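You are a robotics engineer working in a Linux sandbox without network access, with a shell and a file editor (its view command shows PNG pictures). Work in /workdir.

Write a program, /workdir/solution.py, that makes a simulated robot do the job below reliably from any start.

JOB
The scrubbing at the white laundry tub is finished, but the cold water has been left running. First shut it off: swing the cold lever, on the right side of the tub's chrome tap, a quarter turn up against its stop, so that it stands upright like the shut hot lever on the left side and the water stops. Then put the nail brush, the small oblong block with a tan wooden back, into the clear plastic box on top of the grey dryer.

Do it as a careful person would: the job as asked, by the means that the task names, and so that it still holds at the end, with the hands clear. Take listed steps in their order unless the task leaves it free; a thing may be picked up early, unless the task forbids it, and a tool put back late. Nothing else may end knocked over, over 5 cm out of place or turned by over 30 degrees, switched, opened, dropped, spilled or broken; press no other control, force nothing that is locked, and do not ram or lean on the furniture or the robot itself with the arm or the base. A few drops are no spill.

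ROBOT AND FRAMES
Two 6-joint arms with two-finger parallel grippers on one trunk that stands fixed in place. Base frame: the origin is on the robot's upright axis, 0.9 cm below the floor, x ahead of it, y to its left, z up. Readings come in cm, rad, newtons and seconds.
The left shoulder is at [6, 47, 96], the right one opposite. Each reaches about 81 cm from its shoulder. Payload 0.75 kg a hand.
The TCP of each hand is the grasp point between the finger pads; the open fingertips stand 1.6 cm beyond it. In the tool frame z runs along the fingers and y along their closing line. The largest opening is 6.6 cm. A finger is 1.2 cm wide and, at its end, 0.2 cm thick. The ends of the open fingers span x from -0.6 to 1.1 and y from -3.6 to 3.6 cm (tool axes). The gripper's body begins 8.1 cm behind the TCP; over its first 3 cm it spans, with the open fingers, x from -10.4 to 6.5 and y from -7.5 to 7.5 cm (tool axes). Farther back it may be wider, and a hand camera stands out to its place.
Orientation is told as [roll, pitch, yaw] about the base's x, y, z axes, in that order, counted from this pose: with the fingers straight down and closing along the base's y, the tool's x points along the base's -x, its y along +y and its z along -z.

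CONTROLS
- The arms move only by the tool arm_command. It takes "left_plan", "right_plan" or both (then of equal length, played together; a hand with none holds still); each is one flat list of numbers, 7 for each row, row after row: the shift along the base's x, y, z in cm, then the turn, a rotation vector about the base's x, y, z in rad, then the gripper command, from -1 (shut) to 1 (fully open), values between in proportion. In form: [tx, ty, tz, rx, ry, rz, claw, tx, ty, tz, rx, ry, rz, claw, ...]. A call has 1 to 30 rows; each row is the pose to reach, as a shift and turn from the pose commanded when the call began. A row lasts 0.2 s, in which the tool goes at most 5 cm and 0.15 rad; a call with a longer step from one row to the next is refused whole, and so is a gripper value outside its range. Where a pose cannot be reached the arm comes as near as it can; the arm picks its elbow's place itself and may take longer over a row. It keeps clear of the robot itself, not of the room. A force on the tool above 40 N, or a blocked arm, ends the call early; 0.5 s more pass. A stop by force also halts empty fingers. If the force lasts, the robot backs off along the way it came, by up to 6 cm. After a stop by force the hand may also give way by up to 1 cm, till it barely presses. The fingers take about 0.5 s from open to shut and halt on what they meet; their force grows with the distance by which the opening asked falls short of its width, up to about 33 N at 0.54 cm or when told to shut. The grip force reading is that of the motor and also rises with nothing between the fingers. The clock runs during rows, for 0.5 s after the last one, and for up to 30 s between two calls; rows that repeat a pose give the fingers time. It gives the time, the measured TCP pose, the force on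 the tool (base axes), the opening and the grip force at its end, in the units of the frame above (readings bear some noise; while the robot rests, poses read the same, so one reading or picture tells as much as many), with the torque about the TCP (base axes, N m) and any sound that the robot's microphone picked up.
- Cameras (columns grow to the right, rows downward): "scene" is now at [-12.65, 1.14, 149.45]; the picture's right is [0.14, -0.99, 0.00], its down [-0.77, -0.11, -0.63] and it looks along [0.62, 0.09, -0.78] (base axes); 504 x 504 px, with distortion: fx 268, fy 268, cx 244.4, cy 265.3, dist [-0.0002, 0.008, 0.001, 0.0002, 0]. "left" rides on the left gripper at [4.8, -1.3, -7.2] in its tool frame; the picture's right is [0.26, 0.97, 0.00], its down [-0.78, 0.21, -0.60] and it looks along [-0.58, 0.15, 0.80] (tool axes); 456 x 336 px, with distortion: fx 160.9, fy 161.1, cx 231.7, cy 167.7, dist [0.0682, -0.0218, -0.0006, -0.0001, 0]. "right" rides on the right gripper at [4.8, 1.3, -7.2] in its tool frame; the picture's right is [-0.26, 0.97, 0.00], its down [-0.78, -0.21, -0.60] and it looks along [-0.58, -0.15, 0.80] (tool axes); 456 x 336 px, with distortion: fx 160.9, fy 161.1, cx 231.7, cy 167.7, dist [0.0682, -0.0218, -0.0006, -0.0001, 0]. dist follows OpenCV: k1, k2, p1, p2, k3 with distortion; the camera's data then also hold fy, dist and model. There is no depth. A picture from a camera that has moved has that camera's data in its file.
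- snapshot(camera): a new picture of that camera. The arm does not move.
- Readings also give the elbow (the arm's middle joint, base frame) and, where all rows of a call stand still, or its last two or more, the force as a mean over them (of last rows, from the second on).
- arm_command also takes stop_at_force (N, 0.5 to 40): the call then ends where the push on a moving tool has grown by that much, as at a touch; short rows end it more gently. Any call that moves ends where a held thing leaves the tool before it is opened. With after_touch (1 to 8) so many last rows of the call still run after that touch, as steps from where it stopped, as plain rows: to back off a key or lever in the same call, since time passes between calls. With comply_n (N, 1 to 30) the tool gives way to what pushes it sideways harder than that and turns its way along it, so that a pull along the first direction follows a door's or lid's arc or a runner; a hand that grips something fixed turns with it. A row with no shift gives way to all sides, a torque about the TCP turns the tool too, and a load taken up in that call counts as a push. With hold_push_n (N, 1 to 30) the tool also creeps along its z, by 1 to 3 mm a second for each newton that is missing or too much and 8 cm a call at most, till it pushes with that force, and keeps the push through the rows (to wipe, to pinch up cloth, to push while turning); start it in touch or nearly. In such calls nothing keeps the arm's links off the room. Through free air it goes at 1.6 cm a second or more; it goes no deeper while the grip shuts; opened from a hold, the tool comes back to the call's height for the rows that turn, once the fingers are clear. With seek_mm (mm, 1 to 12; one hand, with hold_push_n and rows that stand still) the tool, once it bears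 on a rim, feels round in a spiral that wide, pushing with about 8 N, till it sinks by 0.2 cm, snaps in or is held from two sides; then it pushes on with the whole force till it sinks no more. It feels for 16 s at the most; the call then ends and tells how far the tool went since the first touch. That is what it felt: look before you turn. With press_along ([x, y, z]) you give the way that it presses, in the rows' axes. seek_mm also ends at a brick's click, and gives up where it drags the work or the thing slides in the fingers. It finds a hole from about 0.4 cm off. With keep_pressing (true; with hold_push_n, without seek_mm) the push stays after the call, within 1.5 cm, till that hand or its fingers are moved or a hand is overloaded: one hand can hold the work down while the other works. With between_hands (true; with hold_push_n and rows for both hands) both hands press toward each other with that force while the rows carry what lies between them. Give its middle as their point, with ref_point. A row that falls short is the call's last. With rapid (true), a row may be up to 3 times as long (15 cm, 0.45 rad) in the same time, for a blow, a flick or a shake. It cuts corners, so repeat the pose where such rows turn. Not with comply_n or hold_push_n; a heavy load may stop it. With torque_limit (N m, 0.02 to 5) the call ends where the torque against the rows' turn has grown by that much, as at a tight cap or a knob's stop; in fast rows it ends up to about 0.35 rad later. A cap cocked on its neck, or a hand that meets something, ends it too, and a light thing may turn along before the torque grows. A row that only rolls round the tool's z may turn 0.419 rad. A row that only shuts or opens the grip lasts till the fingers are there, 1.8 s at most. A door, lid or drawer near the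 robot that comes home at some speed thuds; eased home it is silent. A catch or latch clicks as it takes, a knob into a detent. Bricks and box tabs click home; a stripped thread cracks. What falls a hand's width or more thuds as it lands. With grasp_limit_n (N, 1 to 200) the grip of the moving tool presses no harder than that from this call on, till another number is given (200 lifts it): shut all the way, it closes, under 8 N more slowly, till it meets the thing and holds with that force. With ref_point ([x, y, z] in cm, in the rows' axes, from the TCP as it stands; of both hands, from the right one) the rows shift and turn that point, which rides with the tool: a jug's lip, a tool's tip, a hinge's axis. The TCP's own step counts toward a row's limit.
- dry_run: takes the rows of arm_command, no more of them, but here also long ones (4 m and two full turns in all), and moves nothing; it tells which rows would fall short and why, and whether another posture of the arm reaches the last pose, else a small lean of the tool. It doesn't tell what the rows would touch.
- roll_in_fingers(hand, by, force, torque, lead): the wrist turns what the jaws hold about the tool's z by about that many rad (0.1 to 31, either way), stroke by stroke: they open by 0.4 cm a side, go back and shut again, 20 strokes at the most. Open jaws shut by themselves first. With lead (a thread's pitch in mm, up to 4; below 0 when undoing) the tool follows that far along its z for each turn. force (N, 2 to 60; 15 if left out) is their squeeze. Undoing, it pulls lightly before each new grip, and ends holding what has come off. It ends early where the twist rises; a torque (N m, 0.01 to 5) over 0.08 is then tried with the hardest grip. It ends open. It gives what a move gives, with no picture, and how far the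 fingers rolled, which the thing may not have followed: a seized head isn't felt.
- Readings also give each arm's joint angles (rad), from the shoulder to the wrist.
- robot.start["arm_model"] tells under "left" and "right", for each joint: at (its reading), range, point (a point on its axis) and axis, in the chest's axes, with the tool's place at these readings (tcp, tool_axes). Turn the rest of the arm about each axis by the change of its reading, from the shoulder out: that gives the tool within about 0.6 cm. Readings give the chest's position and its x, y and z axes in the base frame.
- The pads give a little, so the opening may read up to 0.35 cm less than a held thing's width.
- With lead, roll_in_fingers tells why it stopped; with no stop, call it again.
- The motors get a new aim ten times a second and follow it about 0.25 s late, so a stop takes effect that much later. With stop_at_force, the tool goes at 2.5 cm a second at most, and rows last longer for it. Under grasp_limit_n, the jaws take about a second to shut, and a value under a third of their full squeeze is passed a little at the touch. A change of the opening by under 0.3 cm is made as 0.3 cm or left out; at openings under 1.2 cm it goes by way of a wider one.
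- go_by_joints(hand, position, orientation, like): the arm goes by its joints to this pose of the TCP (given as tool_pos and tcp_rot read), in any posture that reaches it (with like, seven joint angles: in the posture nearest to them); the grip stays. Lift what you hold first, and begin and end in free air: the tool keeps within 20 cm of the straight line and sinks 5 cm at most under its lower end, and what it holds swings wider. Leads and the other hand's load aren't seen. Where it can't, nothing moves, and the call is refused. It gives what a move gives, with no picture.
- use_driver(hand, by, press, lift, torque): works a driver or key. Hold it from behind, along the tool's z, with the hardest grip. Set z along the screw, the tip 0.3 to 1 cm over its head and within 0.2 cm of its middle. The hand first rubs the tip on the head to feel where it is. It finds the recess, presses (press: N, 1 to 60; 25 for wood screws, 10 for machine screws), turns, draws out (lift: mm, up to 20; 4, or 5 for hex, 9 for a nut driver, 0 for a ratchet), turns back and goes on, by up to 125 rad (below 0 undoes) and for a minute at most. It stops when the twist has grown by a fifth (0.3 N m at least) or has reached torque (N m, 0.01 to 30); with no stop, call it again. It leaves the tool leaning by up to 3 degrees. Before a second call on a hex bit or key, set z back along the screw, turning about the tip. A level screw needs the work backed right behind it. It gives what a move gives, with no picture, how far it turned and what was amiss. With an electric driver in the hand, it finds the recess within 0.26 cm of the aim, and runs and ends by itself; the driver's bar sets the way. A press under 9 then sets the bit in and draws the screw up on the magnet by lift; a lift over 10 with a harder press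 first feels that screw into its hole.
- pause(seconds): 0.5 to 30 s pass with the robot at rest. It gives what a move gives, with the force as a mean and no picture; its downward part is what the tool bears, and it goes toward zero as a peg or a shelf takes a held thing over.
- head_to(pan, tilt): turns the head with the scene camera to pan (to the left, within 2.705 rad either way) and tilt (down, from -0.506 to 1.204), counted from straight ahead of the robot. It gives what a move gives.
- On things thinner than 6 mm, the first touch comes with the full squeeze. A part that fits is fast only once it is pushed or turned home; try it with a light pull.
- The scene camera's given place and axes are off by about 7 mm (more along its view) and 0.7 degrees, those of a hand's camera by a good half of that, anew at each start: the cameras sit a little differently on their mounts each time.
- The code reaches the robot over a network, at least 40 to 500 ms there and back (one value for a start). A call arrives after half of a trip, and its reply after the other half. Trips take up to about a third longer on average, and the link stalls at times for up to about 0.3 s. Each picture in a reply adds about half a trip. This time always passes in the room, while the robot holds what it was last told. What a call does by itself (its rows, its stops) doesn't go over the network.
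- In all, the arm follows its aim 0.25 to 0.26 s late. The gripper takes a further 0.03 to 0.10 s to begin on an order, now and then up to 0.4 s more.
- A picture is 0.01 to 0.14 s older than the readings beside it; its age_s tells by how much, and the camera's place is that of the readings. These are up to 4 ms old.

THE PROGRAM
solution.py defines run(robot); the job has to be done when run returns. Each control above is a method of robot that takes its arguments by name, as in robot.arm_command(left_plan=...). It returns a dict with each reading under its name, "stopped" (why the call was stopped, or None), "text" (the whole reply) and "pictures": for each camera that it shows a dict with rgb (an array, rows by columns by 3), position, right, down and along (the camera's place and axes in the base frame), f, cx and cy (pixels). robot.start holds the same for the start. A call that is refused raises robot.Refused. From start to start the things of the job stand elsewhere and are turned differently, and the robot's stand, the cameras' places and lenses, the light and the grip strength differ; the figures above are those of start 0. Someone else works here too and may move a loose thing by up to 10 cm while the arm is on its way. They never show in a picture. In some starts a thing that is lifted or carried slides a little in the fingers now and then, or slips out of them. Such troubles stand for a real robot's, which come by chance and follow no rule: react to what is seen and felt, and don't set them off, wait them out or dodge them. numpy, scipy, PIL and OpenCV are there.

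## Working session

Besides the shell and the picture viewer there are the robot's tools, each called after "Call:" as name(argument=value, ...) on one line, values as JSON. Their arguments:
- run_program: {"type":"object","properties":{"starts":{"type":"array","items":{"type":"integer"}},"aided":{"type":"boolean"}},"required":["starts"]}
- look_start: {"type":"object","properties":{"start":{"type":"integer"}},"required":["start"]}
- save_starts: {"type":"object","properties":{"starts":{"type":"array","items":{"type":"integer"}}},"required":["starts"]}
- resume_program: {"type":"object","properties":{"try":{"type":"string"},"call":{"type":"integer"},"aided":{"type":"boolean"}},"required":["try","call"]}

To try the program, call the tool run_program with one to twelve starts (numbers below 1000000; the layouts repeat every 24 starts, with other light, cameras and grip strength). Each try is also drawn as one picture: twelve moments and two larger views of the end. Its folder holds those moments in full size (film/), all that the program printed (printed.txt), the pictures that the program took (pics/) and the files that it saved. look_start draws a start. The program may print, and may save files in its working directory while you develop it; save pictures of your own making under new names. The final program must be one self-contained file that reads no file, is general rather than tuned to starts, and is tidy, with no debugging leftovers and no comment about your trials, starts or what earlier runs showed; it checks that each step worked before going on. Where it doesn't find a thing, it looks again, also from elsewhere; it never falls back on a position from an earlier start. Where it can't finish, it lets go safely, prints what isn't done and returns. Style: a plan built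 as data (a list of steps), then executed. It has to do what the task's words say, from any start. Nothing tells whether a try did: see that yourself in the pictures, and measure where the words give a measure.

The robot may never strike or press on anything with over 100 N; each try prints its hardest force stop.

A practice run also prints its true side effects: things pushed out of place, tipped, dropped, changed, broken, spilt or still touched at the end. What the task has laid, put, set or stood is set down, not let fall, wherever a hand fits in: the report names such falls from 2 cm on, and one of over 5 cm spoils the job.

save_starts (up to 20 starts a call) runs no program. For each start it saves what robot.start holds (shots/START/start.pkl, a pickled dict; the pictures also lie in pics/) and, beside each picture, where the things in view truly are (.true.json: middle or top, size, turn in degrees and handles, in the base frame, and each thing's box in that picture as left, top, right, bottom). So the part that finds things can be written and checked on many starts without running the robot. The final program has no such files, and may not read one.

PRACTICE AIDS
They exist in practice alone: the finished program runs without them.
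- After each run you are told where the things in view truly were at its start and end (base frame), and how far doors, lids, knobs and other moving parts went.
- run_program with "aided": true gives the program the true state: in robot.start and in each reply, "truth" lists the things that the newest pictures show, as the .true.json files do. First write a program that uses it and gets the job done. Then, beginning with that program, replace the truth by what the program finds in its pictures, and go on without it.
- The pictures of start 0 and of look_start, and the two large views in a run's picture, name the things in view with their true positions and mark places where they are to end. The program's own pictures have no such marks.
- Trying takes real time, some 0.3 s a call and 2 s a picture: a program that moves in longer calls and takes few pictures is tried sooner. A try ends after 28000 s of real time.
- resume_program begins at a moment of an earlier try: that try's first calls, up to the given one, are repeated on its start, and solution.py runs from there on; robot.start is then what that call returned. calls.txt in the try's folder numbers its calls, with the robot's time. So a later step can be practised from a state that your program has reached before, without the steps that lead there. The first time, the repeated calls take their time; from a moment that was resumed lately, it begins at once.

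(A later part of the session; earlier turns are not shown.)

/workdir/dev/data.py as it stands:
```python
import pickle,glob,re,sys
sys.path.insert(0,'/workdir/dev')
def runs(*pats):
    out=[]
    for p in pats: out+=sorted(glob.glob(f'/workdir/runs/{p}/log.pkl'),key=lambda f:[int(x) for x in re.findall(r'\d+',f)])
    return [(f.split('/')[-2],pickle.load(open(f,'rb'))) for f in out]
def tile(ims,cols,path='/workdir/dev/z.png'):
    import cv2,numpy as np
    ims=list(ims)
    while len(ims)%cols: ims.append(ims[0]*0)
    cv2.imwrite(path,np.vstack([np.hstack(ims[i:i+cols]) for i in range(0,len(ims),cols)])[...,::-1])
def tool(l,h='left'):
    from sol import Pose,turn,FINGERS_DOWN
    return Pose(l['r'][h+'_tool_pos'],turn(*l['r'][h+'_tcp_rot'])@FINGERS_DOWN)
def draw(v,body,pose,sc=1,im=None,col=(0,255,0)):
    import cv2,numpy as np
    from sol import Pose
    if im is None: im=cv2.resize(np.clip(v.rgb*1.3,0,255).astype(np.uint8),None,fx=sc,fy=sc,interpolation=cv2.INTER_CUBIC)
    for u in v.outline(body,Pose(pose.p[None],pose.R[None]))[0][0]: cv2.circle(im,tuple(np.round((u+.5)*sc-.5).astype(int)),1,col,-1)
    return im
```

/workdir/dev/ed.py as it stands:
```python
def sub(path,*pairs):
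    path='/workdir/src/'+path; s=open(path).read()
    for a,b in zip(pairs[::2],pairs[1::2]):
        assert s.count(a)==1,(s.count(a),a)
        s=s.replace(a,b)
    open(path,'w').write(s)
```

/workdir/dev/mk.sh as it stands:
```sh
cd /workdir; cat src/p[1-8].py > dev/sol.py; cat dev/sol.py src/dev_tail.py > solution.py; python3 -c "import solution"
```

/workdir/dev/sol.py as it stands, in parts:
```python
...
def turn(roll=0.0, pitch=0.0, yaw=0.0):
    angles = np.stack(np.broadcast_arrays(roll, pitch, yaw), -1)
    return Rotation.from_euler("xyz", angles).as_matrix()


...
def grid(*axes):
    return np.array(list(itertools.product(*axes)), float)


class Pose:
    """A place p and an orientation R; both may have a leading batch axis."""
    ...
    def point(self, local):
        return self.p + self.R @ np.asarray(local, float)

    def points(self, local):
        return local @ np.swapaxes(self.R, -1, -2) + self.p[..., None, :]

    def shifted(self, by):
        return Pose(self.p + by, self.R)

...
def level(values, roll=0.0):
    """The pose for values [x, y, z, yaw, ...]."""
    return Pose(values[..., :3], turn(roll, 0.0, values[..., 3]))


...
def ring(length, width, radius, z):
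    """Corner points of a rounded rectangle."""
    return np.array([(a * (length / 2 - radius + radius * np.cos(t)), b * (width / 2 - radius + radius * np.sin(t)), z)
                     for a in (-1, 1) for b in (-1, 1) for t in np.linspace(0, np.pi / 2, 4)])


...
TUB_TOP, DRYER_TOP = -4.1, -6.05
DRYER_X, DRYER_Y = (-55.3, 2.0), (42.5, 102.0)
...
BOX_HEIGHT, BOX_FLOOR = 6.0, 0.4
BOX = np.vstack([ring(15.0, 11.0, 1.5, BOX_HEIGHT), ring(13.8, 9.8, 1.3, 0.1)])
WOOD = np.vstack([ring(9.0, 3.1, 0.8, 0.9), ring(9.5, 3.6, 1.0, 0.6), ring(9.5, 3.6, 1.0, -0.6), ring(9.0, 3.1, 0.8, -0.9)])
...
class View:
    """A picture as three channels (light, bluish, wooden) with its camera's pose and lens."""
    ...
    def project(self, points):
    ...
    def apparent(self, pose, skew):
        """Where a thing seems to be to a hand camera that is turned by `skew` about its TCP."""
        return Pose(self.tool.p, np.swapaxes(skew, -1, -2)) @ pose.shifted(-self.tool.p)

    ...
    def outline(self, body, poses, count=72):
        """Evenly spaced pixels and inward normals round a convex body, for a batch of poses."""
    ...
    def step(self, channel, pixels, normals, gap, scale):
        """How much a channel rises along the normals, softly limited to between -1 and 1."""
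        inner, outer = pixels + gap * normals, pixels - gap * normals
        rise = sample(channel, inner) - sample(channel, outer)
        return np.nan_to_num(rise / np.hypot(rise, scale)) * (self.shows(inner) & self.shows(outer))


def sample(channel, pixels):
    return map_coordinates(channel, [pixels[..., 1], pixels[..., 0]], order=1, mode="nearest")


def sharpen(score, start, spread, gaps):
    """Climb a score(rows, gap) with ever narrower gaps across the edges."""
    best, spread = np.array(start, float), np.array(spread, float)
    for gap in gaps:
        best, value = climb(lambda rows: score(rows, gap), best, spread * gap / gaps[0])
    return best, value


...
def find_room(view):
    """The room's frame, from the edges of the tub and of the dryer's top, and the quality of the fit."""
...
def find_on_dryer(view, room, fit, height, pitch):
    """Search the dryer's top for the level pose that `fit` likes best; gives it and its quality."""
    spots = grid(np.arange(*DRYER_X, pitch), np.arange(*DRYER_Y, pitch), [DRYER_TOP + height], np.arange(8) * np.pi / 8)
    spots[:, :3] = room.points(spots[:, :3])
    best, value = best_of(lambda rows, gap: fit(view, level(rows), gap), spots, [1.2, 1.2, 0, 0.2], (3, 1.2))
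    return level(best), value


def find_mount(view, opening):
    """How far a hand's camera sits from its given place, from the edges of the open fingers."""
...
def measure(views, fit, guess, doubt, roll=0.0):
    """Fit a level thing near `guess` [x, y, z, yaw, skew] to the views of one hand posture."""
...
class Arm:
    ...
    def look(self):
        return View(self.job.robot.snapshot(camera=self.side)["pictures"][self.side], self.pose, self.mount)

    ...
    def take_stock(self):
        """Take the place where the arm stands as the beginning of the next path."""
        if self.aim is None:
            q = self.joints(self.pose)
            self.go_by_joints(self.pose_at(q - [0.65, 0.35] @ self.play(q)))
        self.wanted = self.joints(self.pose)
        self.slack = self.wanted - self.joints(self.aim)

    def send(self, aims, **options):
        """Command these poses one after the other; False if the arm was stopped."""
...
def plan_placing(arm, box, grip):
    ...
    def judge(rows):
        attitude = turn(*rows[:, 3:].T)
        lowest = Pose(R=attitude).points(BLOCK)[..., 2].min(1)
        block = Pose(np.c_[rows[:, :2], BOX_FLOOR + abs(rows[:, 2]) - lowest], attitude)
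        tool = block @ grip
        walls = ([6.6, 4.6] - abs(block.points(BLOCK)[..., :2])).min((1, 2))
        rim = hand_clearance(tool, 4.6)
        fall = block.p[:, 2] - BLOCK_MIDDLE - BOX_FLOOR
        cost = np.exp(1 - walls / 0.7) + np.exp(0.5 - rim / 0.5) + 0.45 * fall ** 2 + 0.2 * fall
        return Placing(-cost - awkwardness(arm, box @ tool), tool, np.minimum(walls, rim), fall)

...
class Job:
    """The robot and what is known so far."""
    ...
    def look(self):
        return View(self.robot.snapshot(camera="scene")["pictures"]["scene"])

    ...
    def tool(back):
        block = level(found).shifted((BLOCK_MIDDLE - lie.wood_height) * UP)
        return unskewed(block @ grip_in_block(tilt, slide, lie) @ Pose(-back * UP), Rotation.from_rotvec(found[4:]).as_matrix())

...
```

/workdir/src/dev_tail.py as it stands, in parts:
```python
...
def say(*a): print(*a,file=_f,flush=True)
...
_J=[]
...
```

```bash
cd /workdir && ls runs/015_start30/pics | head -40 | tr '\n' ' '; sed -n 1,45p runs/015_start30/dbg.txt | grep -n "cross_sights\|TIP\|arm r" | tail -12; sed -n 19,27p runs/015_start30/calls.txt
```

```text
000_left.json 000_left.png 000_right.json 000_right.png 000_scene.json 000_scene.png 002_left.json 002_left.png 005_right.json 005_right.png 007_scene.json 007_scene.png 011_right.json 011_right.png 013_right.json 013_right.png 017_right.json 017_right.png 019_right.json 019_right.png 022_right.json 022_right.png 036_scene.json 036_scene.png 038_right.json 038_right.png 041_right.json 041_right.png 046_right.json 046_right.png 048_right.json 048_right.png 050_right.json 050_right.png 080_right.json 080_right.png 083_scene.json 083_scene.png 084_scene.json 084_scene.png 23:   arm r 10 t 25.7 [ 77.3  -44.34  95.4 ] F [4.0, -0.7, 3.0] op 0.0 
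26:= cross_sights [ 81.47 -36.86  91.61] [-3.27 -1.16  4.24] 0.68
27:   arm r 3 t 26.9 [ 73.94 -42.38  96.67] F [24.1, -3.8, -6.5] op 0.0 
30:= cross_sights [ 81.53 -36.84  91.48] [-4.3  -1.78  4.43] 0.63
31:   arm r 3 t 28.2 [ 71.01 -41.41  94.02] F [20.8, -1.0, -6.7] op 0.0 
34:= cross_sights [ 81.71 -36.78  91.44] [-4.75 -2.26  4.32] 0.92
37:   arm r 2 t 29.2 [ 69.34 -40.27  92.08] F [16.5, -1.1, -5.6] op 0.0 
38:    TIP [-11.03  -2.59   0.37]
40:   arm r 3 t 30.4 [ 70.32 -36.89  89.58] F [-18.0, -2.1, 4.9] op 0.0 
41:    TIP [-10.01   0.76  -2.14]
43:   arm r 6 t 32.2 [ 74.92 -35.77  89.06] F [-24.6, -4.0, 5.1] op 0.0 
44:    TIP [-5.41  1.85 -2.69]
19 29.2 s arm_command
20 30.4 s arm_command
21 32.2 s arm_command
22 35.5 s arm_command
23 37.3 s arm_command
24 38.2 s arm_command
25 39.0 s go_by_joints
26 40.6 s arm_command
27 42.3 s arm_command
```

```bash
cd /workdir && cat > src/exp.py <<'E'
def _run(robot):
    job=Job(robot); _J[:]=[job]; robot.tag='lift_lever'
    job.hub=job.room=hub=Pose([81.71,-36.78,91.44],turn(yaw=0.017)); arm=job.right; arm.grip=-1
    def show():
        arm.look(); say('TRUE',robot.truth['cold tap'].get('now'),job.reading['right_torque'],np.array(job.reading['right_joint angles'])*10)
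    show(); say(robot.truth['cold tap'])
    arm.take_stock()
    for k in range(5):
        ok=arm.send([arm.aim.shifted([0,0,.25*r]) for r in range(1,5)]); show()
        if not ok: break
E
cat dev/sol.py src/dev_tail.py src/exp.py > solution.py
```

```text
(no output)
```

Call:
resume_program(try="015_start30", call=21, aided=true)

```text
start 30: the program ran to its end; ended at 40 s after 12 calls; force stops 0; side effects: laundry sink tap cold is still touched; picture: runs/016_start30/film.png
truly, at the start (base frame, cm): cold tap middle [79.0, -34.1, 91.3], turned to 85.0 degrees (shut 0.0, open 85.0); nail brush middle [45.5, 18.5, 86.8], turned 165.0 degrees; food tub middle [67.3, 16.6, 88.1], turned -105.0 degrees; clothes peg middle [52.1, 32.2, 85.5], turned -90.0 degrees
truly, at the end (base frame, cm): cold tap middle [79.0, -34.1, 91.5], turned to 79.6 degrees (shut 0.0, open 85.0); nail brush middle [45.5, 18.5, 86.8], turned 165.0 degrees; food tub middle [67.3, 16.6, 88.1], turned -105.0 degrees; hot tap middle [81.0, -21.3, 93.2], turned to 0.0 degrees (shut 0.0, open 85.0); tap spout middle [73.2, -27.7, 113.1], turned to 0.0 degrees (shut 0.0, open 60.0); plug middle [80.6, -5.7, 87.4], turned -90.0 degrees; tumble dryer water tank middle [33.0, 55.9, 76.9], slid to 0.0 (shut 0.0, open 20.0); tumble dryer program dial middle [24.8, 37.5, 77.7], turned to 0.0 degrees (shut 0.0, open 315.0)
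truly, parts that move: cold tap turns from 0 (shut) to 85 (open) degrees: 85 at the start, 79.6 to 85 on the way, 79.6 at the end; tumble dryer water tank slides from 0 (shut) to 200 (open) mm: 0 at the start, 0 to 0 on the way, 0 at the end; tumble dryer program dial turns from 0 (shut) to 315 (open) degrees: 0 at the start, 0 to 0 on the way, 0 at the end; tap spout turns from 0 (shut) to 60 (open) degrees: 0 at the start, 0 to 0 on the way, 0 at the end; hot tap turns from 0 (shut) to 85 (open) degrees: 0 at the start, 0 to 0 on the way, 0 at the end
```

```bash
cd /workdir && cut -c1-250 runs/016*/dbg.txt; cd dev; python3 -c "
from data import *; import cv2
L=runs('016*')[0][1]
tile([cv2.resize(cv2.convertScaleAbs(l['pic']['rgb'][::-1,::-1][90:330,90:370],alpha=1.5),None,fx=2.2,fy=2.2,interpolation=cv2.INTER_CUBIC) for l in (L[0],L[-1])],2)"
```

```text
  snap 0 right
TRUE 84.9 [0.3, -0.28, 0.24] [  0.31   8.83   0.    12.58 -10.82  -5.39   8.81]
{'name': 'cold tap', 'centre': [79.0, -34.1, 91.3], 'handles': [[74.6, -34.9, 91.7]], 'moves': 'turns', 'axis': [0.0, -1.0, 0.0], 'pivot': [81.0, -31.8, 91.1], 'now': 84.9, 'shut_open': [0.0, 85.0]}
   go_ r 0 t 33.0 [ 74.93 -35.78  89.07] F [0.2, 1.0, 1.5] op 0.0 
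    TIP [-5.38  1.87 -2.68]
   arm r 4 t 34.4 [ 74.81 -35.76  88.72] F [10.8, 1.5, -6.4] op 0.0 
    TIP [-5.51  1.9  -3.05]
  snap 1 right
TRUE 84.8 [0.24, -0.13, 0.21] [  0.31   8.83   0.    12.58 -11.14  -5.32   9.11]
   arm r 4 t 35.8 [ 74.7  -35.71  88.57] F [11.3, 0.4, -10.4] op 0.0 
    TIP [-5.63  1.95 -3.23]
  snap 2 right
TRUE 84.8 [0.2, -0.14, 0.21] [  0.31   8.81   0.    12.58 -11.47  -5.25   9.48]
   arm r 4 t 37.2 [ 74.67 -35.76  89.08] F [13.1, 0.6, -12.0] op 0.0 
    TIP [-5.66  1.9  -2.73]
  snap 3 right
TRUE 84.8 [0.25, -0.14, 0.21] [  0.31   8.67   0.    12.58 -11.8   -5.15   9.88]
   arm r 4 t 38.7 [ 74.63 -35.8   89.3 ] F [21.3, 0.1, -15.6] op 0.0 
    TIP [-5.7   1.86 -2.53]
  snap 4 right
TRUE 83.4 [0.32, -0.2, 0.22] [  0.31   8.59   0.    12.58 -12.11  -5.04  10.21]
   arm r 4 t 40.1 [ 74.6  -35.82  89.94] F [11.0, 0.3, -15.3] op 0.0 
    TIP [-5.73  1.83 -1.9 ]
  snap 5 right
TRUE 79.7 [0.3, -0.18, 0.26] [  0.31   8.45   0.    12.58 -12.48  -4.97  10.65]
```

View /workdir/dev/z.png

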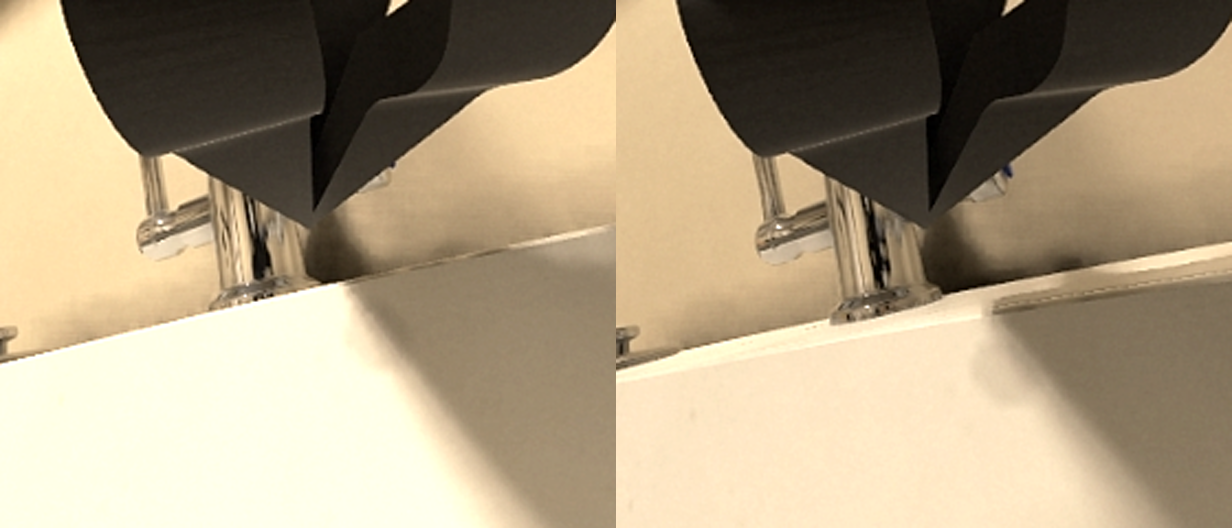

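```bash
cd /workdir/dev && cat > z.py <<'E'
from data import *; from sol import *
import sol
np.set_printoptions(precision=2,suppress=True,linewidth=170)
ims=[]
for name,L in runs('015_start26','015_start34','015_start28'):
    mt=find_mount(View(L[0]['pic'],tool(L[0])),L[0]['r']['left_opening'])
    idx=[i for i,l in enumerate(L) if l['tag']=='measure_box' and l['cam']=='left'][:3]
    t=L[idx[0]]['truth']['food tub']; g=np.r_[t['centre'][:2],t['foot_top_z'][0],np.radians(t['yaw']+90),0,0,0]
    V=[View(L[i]['pic'],tool(L[i]),mt) for i in idx]
    f,q=measure(V,box_fit,g,[1.8, 1.6, 1.0, 0.09, 0.05, 0.05, 0.05]); print(name,f-g,q)
    sk=Rotation.from_rotvec(f[4:]).as_matrix()
    ims+=[draw(v,BOX,v.apparent(level(f),sk),2)[:440,200:660] for v in (V[0],V[2])]
    v=View(L[idx[0]-1]['pic']); room,_=find_room(v); b,q=find_on_dryer(v,room,box_fit,0,2.); br,_=find_on_dryer(v,room,brush_fit,2.5,1.5)
    u=v.project(b.p+[0,0,3])*7; im=draw(v,BOX,b,7); u=u.astype(int); ims.append(im[u[1]-220:u[1]+220,u[0]-230:u[0]+230])
tile(ims,3)
E
python3 z.py
```

```text
015_start26 [ 0.55  0.16 -0.73  0.14  0.    0.01  0.  ] [1.   0.99 0.8 ]
015_start34 [ 0.19  0.03 -0.4   0.   -0.02  0.02  0.02] [1.13 1.1  1.13]
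015_start28 [ 0.52 -0.35 -0.8  -0.02 -0.04  0.01  0.04] [1.05 0.86 0.91]
```

View /workdir/dev/z.png

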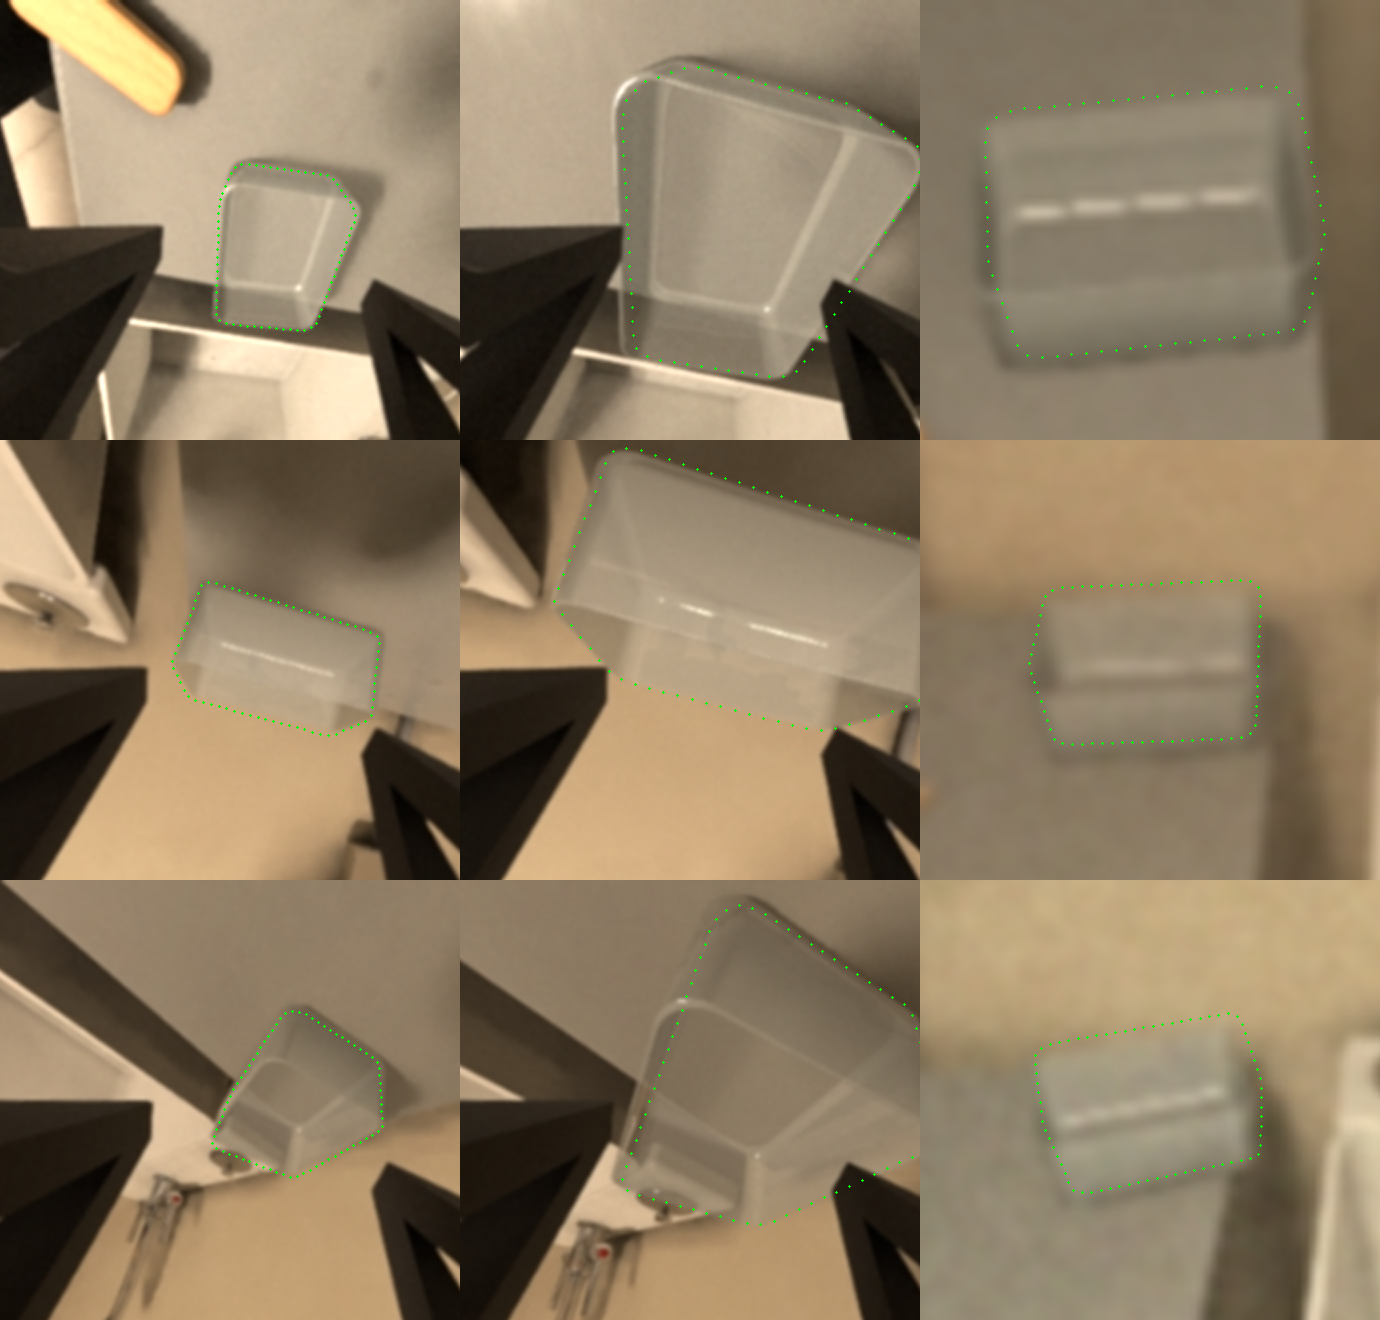

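```bash
cd /workdir/dev && nproc && cat > z.py <<'E'
import os; os.environ['OMP_NUM_THREADS']='1'; os.environ['OPENBLAS_NUM_THREADS']='1'
from data import *; from sol import *
import sol, multiprocessing as mp
np.set_printoptions(precision=2,suppress=True,linewidth=170)
S=[];H=[]
for name,L in runs('015_start*'):
    mt=find_mount(View(L[0]['pic'],tool(L[0])),L[0]['r']['left_opening'])
    idx=[i for i,l in enumerate(L) if l['tag']=='measure_box' and l['cam']=='left']
    for k in range(0,min(len(idx),9),3):
        if name=='015_start30' and k==0: continue
        t=L[idx[k]]['truth']['food tub']; g=np.r_[t['centre'][:2],t['foot_top_z'][0],np.radians(t['yaw']+90),0,0,0]
        H.append(([View(L[i]['pic'],tool(L[i]),mt) for i in idx[k:k+3]],g))
for name,L in runs('011_start*'):
    l=L[0]; v=View(l['pic']); room,_=find_room(v); br,_=find_on_dryer(v,room,brush_fit,2.5,1.5); t=l['truth']['food tub']; tb=l['truth']['nail brush']
    S.append((v,np.r_[t['centre'][:2]+br.p[:2]-tb['centre'][:2],br.p[2]-2.5,np.radians(t['yaw']+90)]))
def ev(a):
    s,r,sc,w=a
    B=np.vstack([ring(15.0, 11.0, r, 6), ring(15-s, 11-s, r, 0.1)])
    def fit(view, poses, gap):
        pixels, normals = view.outline(B, poses)
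        tint = view.step(view.bluish, pixels, normals, gap + 0.6, sc)
        return (tint + w * abs(view.step(view.light, pixels, normals, gap, 0.05)) * (tint != 0)).mean(1)
    R=[measure(V,fit,g+[1,-1,.7,.05,0,0,0],[1.8, 1.6, 1.0, 0.09, 0.05, 0.05, 0.05]) for V,g in H]
    E=np.array([(f-g)[:4] for (f,q),(V,g) in zip(R,H)])
    R2=[sharpen(lambda rows,gap: fit(v,level(rows),gap),g,[1.2,1.2,0,.2],(3,1.2)) for v,g in S]; E2=np.array([f-g for (f,q),(v,g) in zip(R2,S)])[:,[0,1,3]]
    return f'{a} q {np.mean([q for f,q in R]):.3f} {E.mean(0)} {E.std(0)} | {np.mean([q for f,q in R2]):.3f} {E2.mean(0)} {E2.std(0)}'
with mp.Pool() as P: print('\n'.join(P.map(ev,[(s,r,.025,.4) for s in (0,.4,.8,1.2) for r in (.8,1.3,1.8)]+[(.4,1.3,sc,w) for sc in (.025,.06) for w in (0,.8)])))
E
time python3 z.py
```

```text
2
(0, 0.8, 0.025, 0.4) q 0.930 [ 1.14 -0.6  -0.92  0.01] [0.71 0.48 0.36 0.06] | 0.490 [-1.47 -0.39 -0.11] [5.23 2.64 0.27]
(0, 1.3, 0.025, 0.4) q 0.935 [ 0.96 -0.65 -0.53  0.04] [0.38 0.4  0.54 0.06] | 0.492 [-1.85 -0.54 -0.14] [5.29 2.8  0.29]
(0, 1.8, 0.025, 0.4) q 0.943 [ 0.85 -0.61 -0.56  0.03] [0.12 0.39 0.45 0.07] | 0.501 [-1.67 -0.51 -0.18] [5.26 2.77 0.28]
(0.4, 0.8, 0.025, 0.4) q 0.955 [ 0.99 -0.49 -0.87  0.03] [0.26 0.36 0.43 0.06] | 0.500 [-1.77 -0.47 -0.11] [5.13 2.75 0.27]
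(0.4, 1.3, 0.025, 0.4) q 0.966 [ 0.81 -0.46 -0.62  0.03] [0.35 0.4  0.41 0.06] | 0.504 [-1.8  -0.5  -0.18] [5.26 2.79 0.28]
(0.4, 1.8, 0.025, 0.4) q 0.945 [ 0.8  -0.39 -0.5   0.02] [0.24 0.32 0.51 0.07] | 0.509 [-1.92 -0.54 -0.19] [5.21 2.78 0.28]
(0.8, 0.8, 0.025, 0.4) q 0.972 [ 0.69 -0.37 -0.6   0.03] [0.37 0.32 0.37 0.05] | 0.505 [-1.95 -0.51 -0.14] [5.26 2.66 0.27]
(0.8, 1.3, 0.025, 0.4) q 0.975 [ 0.59 -0.29 -0.56  0.03] [0.45 0.32 0.41 0.05] | 0.512 [-2.04 -0.53 -0.11] [5.26 2.81 0.3 ]
(0.8, 1.8, 0.025, 0.4) q 0.959 [ 0.45 -0.27 -0.34  0.05] [0.22 0.27 0.33 0.06] | 0.515 [-2.29 -0.57 -0.11] [5.36 2.95 0.28]
(1.2, 0.8, 0.025, 0.4) q 0.992 [ 0.4  -0.31 -0.54  0.05] [0.47 0.28 0.35 0.05] | 0.512 [-2.39 -0.63 -0.12] [5.4  2.72 0.28]
(1.2, 1.3, 0.025, 0.4) q 0.987 [ 0.39 -0.18 -0.45  0.04] [0.36 0.25 0.38 0.05] | 0.515 [-2.29 -0.58 -0.14] [5.26 2.93 0.27]
(1.2, 1.8, 0.025, 0.4) q 0.959 [ 0.26 -0.06 -0.3   0.05] [0.28 0.25 0.29 0.04] | 0.523 [-2.37 -0.35 -0.23] [5.2  2.62 0.38]
(0.4, 1.3, 0.025, 0) q 0.705 [ 0.97 -0.39 -0.67  0.03] [0.24 0.37 0.49 0.05] | 0.354 [-1.82 -0.5  -0.09] [5.18 2.73 0.26]
(0.4, 1.3, 0.025, 0.8) q 1.211 [ 0.8  -0.46 -0.63  0.02] [0.42 0.37 0.25 0.08] | 0.708 [-4.15 -0.36  0.38] [7.56 3.58 1.96]
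(0.4, 1.3, 0.06, 0) q 0.500 [ 0.91 -0.38 -0.71  0.04] [0.3  0.35 0.36 0.06] | 0.232 [-1.87 -0.45 -0.1 ] [5.43 2.74 0.28]
(0.4, 1.3, 0.06, 0.8) q 1.041 [ 1.08 -0.36 -0.61  0.01] [0.4  0.39 0.5  0.04] | 0.661 [-2.38  5.28  0.8 ] [ 5.02 27.82  3.46]
real	1m19.721s
user	2m15.276s
sys	0m0.562s
```

```bash
cd /workdir/dev && cat > z.py <<'E'
import os; os.environ['OMP_NUM_THREADS']='1'; os.environ['OPENBLAS_NUM_THREADS']='1'
from data import *; from sol import *
import sol, multiprocessing as mp, time
np.set_printoptions(precision=2,suppress=True,linewidth=170)
H=[]
for name,L in runs('015_start*'):
    mt=find_mount(View(L[0]['pic'],tool(L[0])),L[0]['r']['left_opening'])
    idx=[i for i,l in enumerate(L) if l['tag']=='measure_box' and l['cam']=='left']
    for k in range(0,min(len(idx),9),3):
        if name=='015_start30' and k==0: continue
        t=L[idx[k]]['truth']['food tub']; g=np.r_[t['centre'][:2],t['foot_top_z'][0],np.radians(t['yaw']+90),0,0,0]
        H.append(([View(L[i]['pic'],tool(L[i]),mt) for i in idx[k:k+3]],g))
cl=sol.climb
def ev(a):
    s,r,n,w=a
    sol.climb=lambda sc,st,sp: cl(sc,st,sp,n)
    B=np.vstack([ring(15.0, 11.0, r, 6), ring(15-s, 11-s, r, 0.1)])
    def fit(view, poses, gap):
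        pixels, normals = view.outline(B, poses)
        tint = view.step(view.bluish, pixels, normals, gap + 0.6, .025)
        return (tint + w * abs(view.step(view.light, pixels, normals, gap, 0.05)) * (tint != 0)).mean(1)
    R=[measure(V,fit,g+[1,-1,.7,.05,0,0,0],[1.8, 1.6, 1.0, 0.09, 0.05, 0.05, 0.05]) for V,g in H]
    E=np.array([(f-g)[:4] for (f,q),(V,g) in zip(R,H)])
    return f'{a} q {np.mean([q for f,q in R]):.3f} {E.mean(0)} {E.std(0)}'+(''.join(f'\n {f-g} {q}' for (f,q),(V,g) in zip(R,H)) if a==(1.2,1.1,45,.4) else '')
with mp.Pool() as P: print('\n'.join(P.map(ev,[(1.2,1.1,16,.4),(1.2,1.1,45,.4),(1.6,1.1,45,.4),(2.0,1.1,45,.4),(.8,1.1,45,.4),(1.6,1.5,45,.4)])))
E
time python3 z.py
```

```text
(1.2, 1.1, 16, 0.4) q 0.999 [ 0.29 -0.22 -0.39  0.04] [0.4  0.21 0.34 0.04]
(1.2, 1.1, 45, 0.4) q 1.000 [ 0.35 -0.21 -0.42  0.03] [0.41 0.24 0.36 0.04]
 [-0.15 -0.05 -0.48  0.1  -0.01  0.04  0.  ] [1.01 1.07 0.93]
 [-0.04 -0.12 -0.43  0.09 -0.01  0.02 -0.01] [1.03 1.06 0.85]
 [-0.11 -0.57 -0.33  0.02 -0.08  0.04  0.07] [1.03 0.95 0.96]
 [ 0.46 -0.6  -0.81 -0.01 -0.06  0.01  0.05] [1.06 0.88 0.89]
 [ 0.39 -0.28  0.41  0.02 -0.   -0.01  0.06] [1.16 1.01 0.99]
 [ 0.39 -0.04 -0.36  0.01 -0.03  0.02  0.01] [1.14 1.11 1.13]
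 [ 1.05  0.11 -0.76  0.02  0.01  0.01  0.04] [1.03 0.95 0.92]
 [ 0.81 -0.07 -0.62  0.02 -0.01  0.02  0.03] [0.99 0.95 0.88]
(1.6, 1.1, 45, 0.4) q 0.997 [-0.01 -0.21 -0.37  0.04] [0.13 0.16 0.35 0.04]
(2.0, 1.1, 45, 0.4) q 0.982 [-0.14 -0.06 -0.29  0.03] [0.18 0.15 0.32 0.04]
(0.8, 1.1, 45, 0.4) q 0.979 [ 0.64 -0.36 -0.54  0.04] [0.29 0.29 0.41 0.07]
(1.6, 1.5, 45, 0.4) q 0.999 [-0.12 -0.13 -0.22  0.03] [0.08 0.2  0.32 0.04]
real	0m48.272s
user	1m22.024s
sys	0m0.349s
```

```bash
cd /workdir/dev && python3 - <<'E'
from ed import sub
sub('p1.py','ring(15.0, 11.0, 1.5, BOX_HEIGHT), ring(13.8, 9.8, 1.3, 0.1)','ring(15.0, 11.0, 1.4, BOX_HEIGHT), ring(13.4, 9.4, 1.4, 0.1)')
sub('p4.py','[6.6, 4.6]','[6.5, 4.5]')
E
sh mk.sh; ls ../shots | tr '\n' ' '; ls ../shots/3/pics; cat > z.py <<'E'
import os; os.environ['OMP_NUM_THREADS']='1'; os.environ['OPENBLAS_NUM_THREADS']='1'
from data import *; from sol import *
import sol, multiprocessing as mp, json
np.set_printoptions(precision=2,suppress=True,linewidth=170)
for name,L in runs('011_start*'):
    l=L[0]; v=View(l['pic']); room,q=find_room(v); br,qb=find_on_dryer(v,room,brush_fit,2.5,1.5); bx,qx=find_on_dryer(v,room,box_fit,0,2); t=l['truth']['food tub']; tb=l['truth']['nail brush']
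    print(name,l['cam'],l['tag'],'%.2f %.2f %.2f'%(q,qb,qx),br.p-tb['centre']-[0,0,.8],bx.p-t['centre']+[0,0,3],t['centre'],t['yaw'],tb['centre'])
E
python3 z.py
```

```text
0 1 10 11 12 13 14 15 16 17 18 19 2 20 21 22 23 3 4 5 6 7 8 9 000_left.json
000_left.png
000_left.true.json
000_right.json
000_right.png
000_right.true.json
000_scene.json
000_scene.png
000_scene.true.json
011_start24 scene start 0.76 0.63 0.67 [ 0.65  0.34 -0.43] [-10.69  -9.91  -0.43] [51.6, 33.0, 88.2] 123.0 [29.1, 23.0, 86.9]
011_start25 scene start 0.72 0.53 0.68 [ 0.83 -0.52  0.63] [-40.36  -2.84   0.63] [74.8, 20.2, 88.6] -136.0 [50.5, 22.6, 87.3]
011_start26 scene start 0.75 0.67 1.04 [-0.08  1.51 -0.75] [ 0.82  1.04 -0.75] [45.1, 4.9, 88.6] -173.0 [30.4, 16.2, 87.3]
011_start27 scene start 0.73 0.63 0.76 [-0.1  -0.18  0.24] [-22.04 -10.46   0.24] [56.0, 23.8, 87.9] -32.0 [36.8, 36.8, 86.6]
011_start28 scene start 0.77 0.64 0.80 [-1.31 -0.98  0.27] [-41.44  -3.06   0.27] [68.5, 26.0, 87.1] 18.0 [40.0, 42.2, 85.8]
011_start29 scene start 0.73 0.61 0.69 [2.16 0.59 0.05] [17.72 49.88  0.05] [56.9, 21.5, 88.7] 50.0 [30.4, 27.2, 87.4]
011_start30 scene start 0.59 0.66 0.95 [-2.04 -1.83  2.91] [-36.1   -6.61   2.91] [67.3, 16.6, 88.1] -105.0 [45.5, 18.5, 86.8]
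011_start31 scene start 0.71 0.66 0.64 [-0.09  0.02 -0.21] [ 7.38 38.34 -0.21] [67.0, 13.6, 87.5] 119.0 [38.5, 13.7, 86.2]
011_start32 scene start 0.66 0.62 0.73 [ 0.28 -0.61  0.45] [-12.08  -2.79   0.45] [55.0, 17.1, 87.5] 136.0 [32.6, 16.7, 86.2]
011_start33 scene start 0.71 0.62 0.79 [-0.84 -0.13 -0.6 ] [-1.28 -0.26 -0.6 ] [54.2, 22.5, 87.1] 25.0 [33.3, 25.1, 85.8]
011_start34 scene start 0.67 0.63 0.87 [1.44 0.43 0.88] [-37.5   -2.78   0.88] [70.1, 16.3, 88.1] -175.0 [38.8, 22.3, 86.8]
011_start35 scene start 0.67 0.60 0.70 [ 1.15  1.08 -0.02] [ 1.45  1.42 -0.02] [50.0, 25.2, 87.6] 32.0 [28.8, 27.7, 86.3]
```

```bash
cd /workdir/dev && cat > z.py <<'E'
from data import *; from sol import *
np.set_printoptions(precision=2,suppress=True,linewidth=170)
ims=[];E=[]
for name,L in runs('011_start*'):
    l=L[1]; v=View(l['pic']); room,q=find_room(v); br,qb=find_on_dryer(v,room,brush_fit,2.5,1.5); bx,qx=find_on_dryer(v,room,box_fit,0,2); t=l['truth']['food tub']; tb=l['truth']['nail brush']
    E.append(np.r_[(bx.p-t['centre']-br.p+tb['centre'])[:2],(np.degrees(bx.yaw)-t['yaw'])%180-90,qx])
    if name[-2:] in('30','34','28'):
        v=View(L[0]['pic']); room,q=find_room(v); bx,qx=find_on_dryer(v,room,box_fit,0,2); ims.append(draw(v,BOX,bx,2)[300:760,250:700])
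print(np.array(E).T); tile(ims,3)
E
python3 z.py
```

```text
[[-33.93 -62.98  40.8   36.27 -28.5  -26.5  -21.8  -28.5  -22.4  -20.9  -39.04 -40.34]
 [ -9.88 -11.05   7.21  -9.6   16.2    5.7    1.9    0.1   -0.4    2.6   14.36  -7.46]
 [  8.94 -44.93 -63.62 -37.64  72.    40.    15.   -29.   -46.    65.   -22.1   15.15]
 [  0.07   0.25   0.12   0.15   0.     0.     0.     0.     0.     0.     0.16   0.24]]
```

View /workdir/dev/z.png

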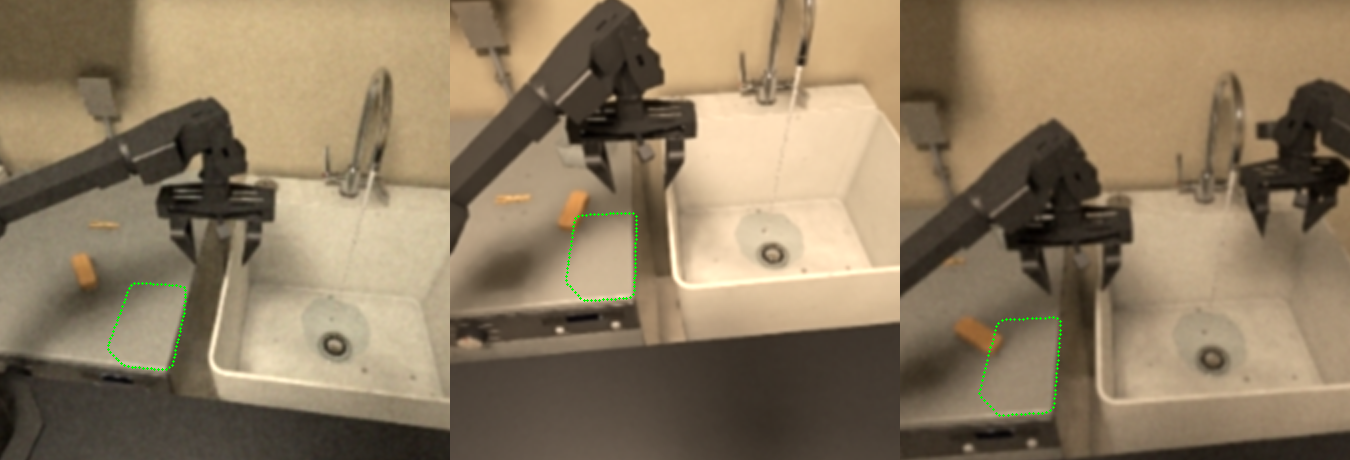

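```bash
cd /workdir/dev && cat > scn.py <<'E'
import os; os.environ['OMP_NUM_THREADS']='1'; os.environ['OPENBLAS_NUM_THREADS']='1'
from data import *; from sol import *
import sol, multiprocessing as mp
np.set_printoptions(precision=2,suppress=True,linewidth=170)
def scenes(*pats,most=5):
    out=[]
    try: C=pickle.load(open('rooms.pkl','rb'))
    except Exception: C={}
    for name,L in runs(*pats):
        for i in [i for i,l in enumerate(L) if l['cam']=='scene' and l['tag'] not in('after','check_lever','locate_tub')][:most]:
            v=View(L[i]['pic'])
            if (name,i) not in C: r=find_room(v)[0]; C[name,i]=(r.p,r.R)
            out.append((name,i,L[i],v,Pose(*C[name,i])))
    pickle.dump(C,open('rooms.pkl','wb')); return out
E
cat > z.py <<'E'
from scn import *
FOOT=grid(np.linspace(-5.5,5.5,7),np.linspace(-3.5,3.5,5),[0.5])
ims=[]
for name,i,l,v,room in scenes('011_start*'):
    if l['tag'] not in('room',): continue
    t=l['truth']['food tub']; bx,q=find_on_dryer(v,room,box_fit,0,2)
    top=room.points(grid(np.arange(*DRYER_X,2),np.arange(*DRYER_Y,2),[DRYER_TOP])); base=np.nanmedian(sample(v.bluish,v.project(top)))
    br,qb=find_on_dryer(v,room,brush_fit,2.5,1.5); tb=l['truth']['nail brush']
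    print(name,'%.2f'%q,(bx.p-t['centre']-br.p+tb['centre'])[:2],round((np.degrees(bx.yaw)-t['yaw'])%180-90),'%.3f'%(np.nanmedian(sample(v.bluish,v.project(bx.points(FOOT))))-base))
    u=v.project(room.point([-26,68,-6])).astype(int); im=np.clip(128+(np.nan_to_num(v.bluish-base,nan=-1))*1200,0,255).astype(np.uint8)
    im=np.pad(im,100)[u[1]+30:u[1]+170,u[0]+10:u[0]+190]; ims.append(cv2.resize(np.dstack([im]*3),None,fx=2,fy=2))
tile(ims,4)
E
time python3 z.py
```

```text
011_start24 1.06 [0.87 0.32] -1 0.033
011_start25 1.10 [1.41 0.19] 1 0.029
011_start26 1.07 [ 0.85 -0.64] 1 0.032
011_start27 1.00 [0.27 0.2 ] -1 0.031
011_start28 1.15 [1.33 0.2 ] -1 0.031
011_start29 1.00 [0.86 0.22] -4 0.027
011_start30 1.05 [0.72 0.36] 0 0.023
011_start31 1.13 [ 1.09 -0.27] 1 0.023
011_start32 1.03 [0.28 0.04] -1 0.027
011_start33 1.02 [0.38 0.31] 1 0.035
011_start34 1.10 [1.92 0.66] -9 0.033
011_start35 1.04 [0.94 0.29] -1 0.037
real	1m14.579s
user	1m10.916s
sys	0m1.664s
```

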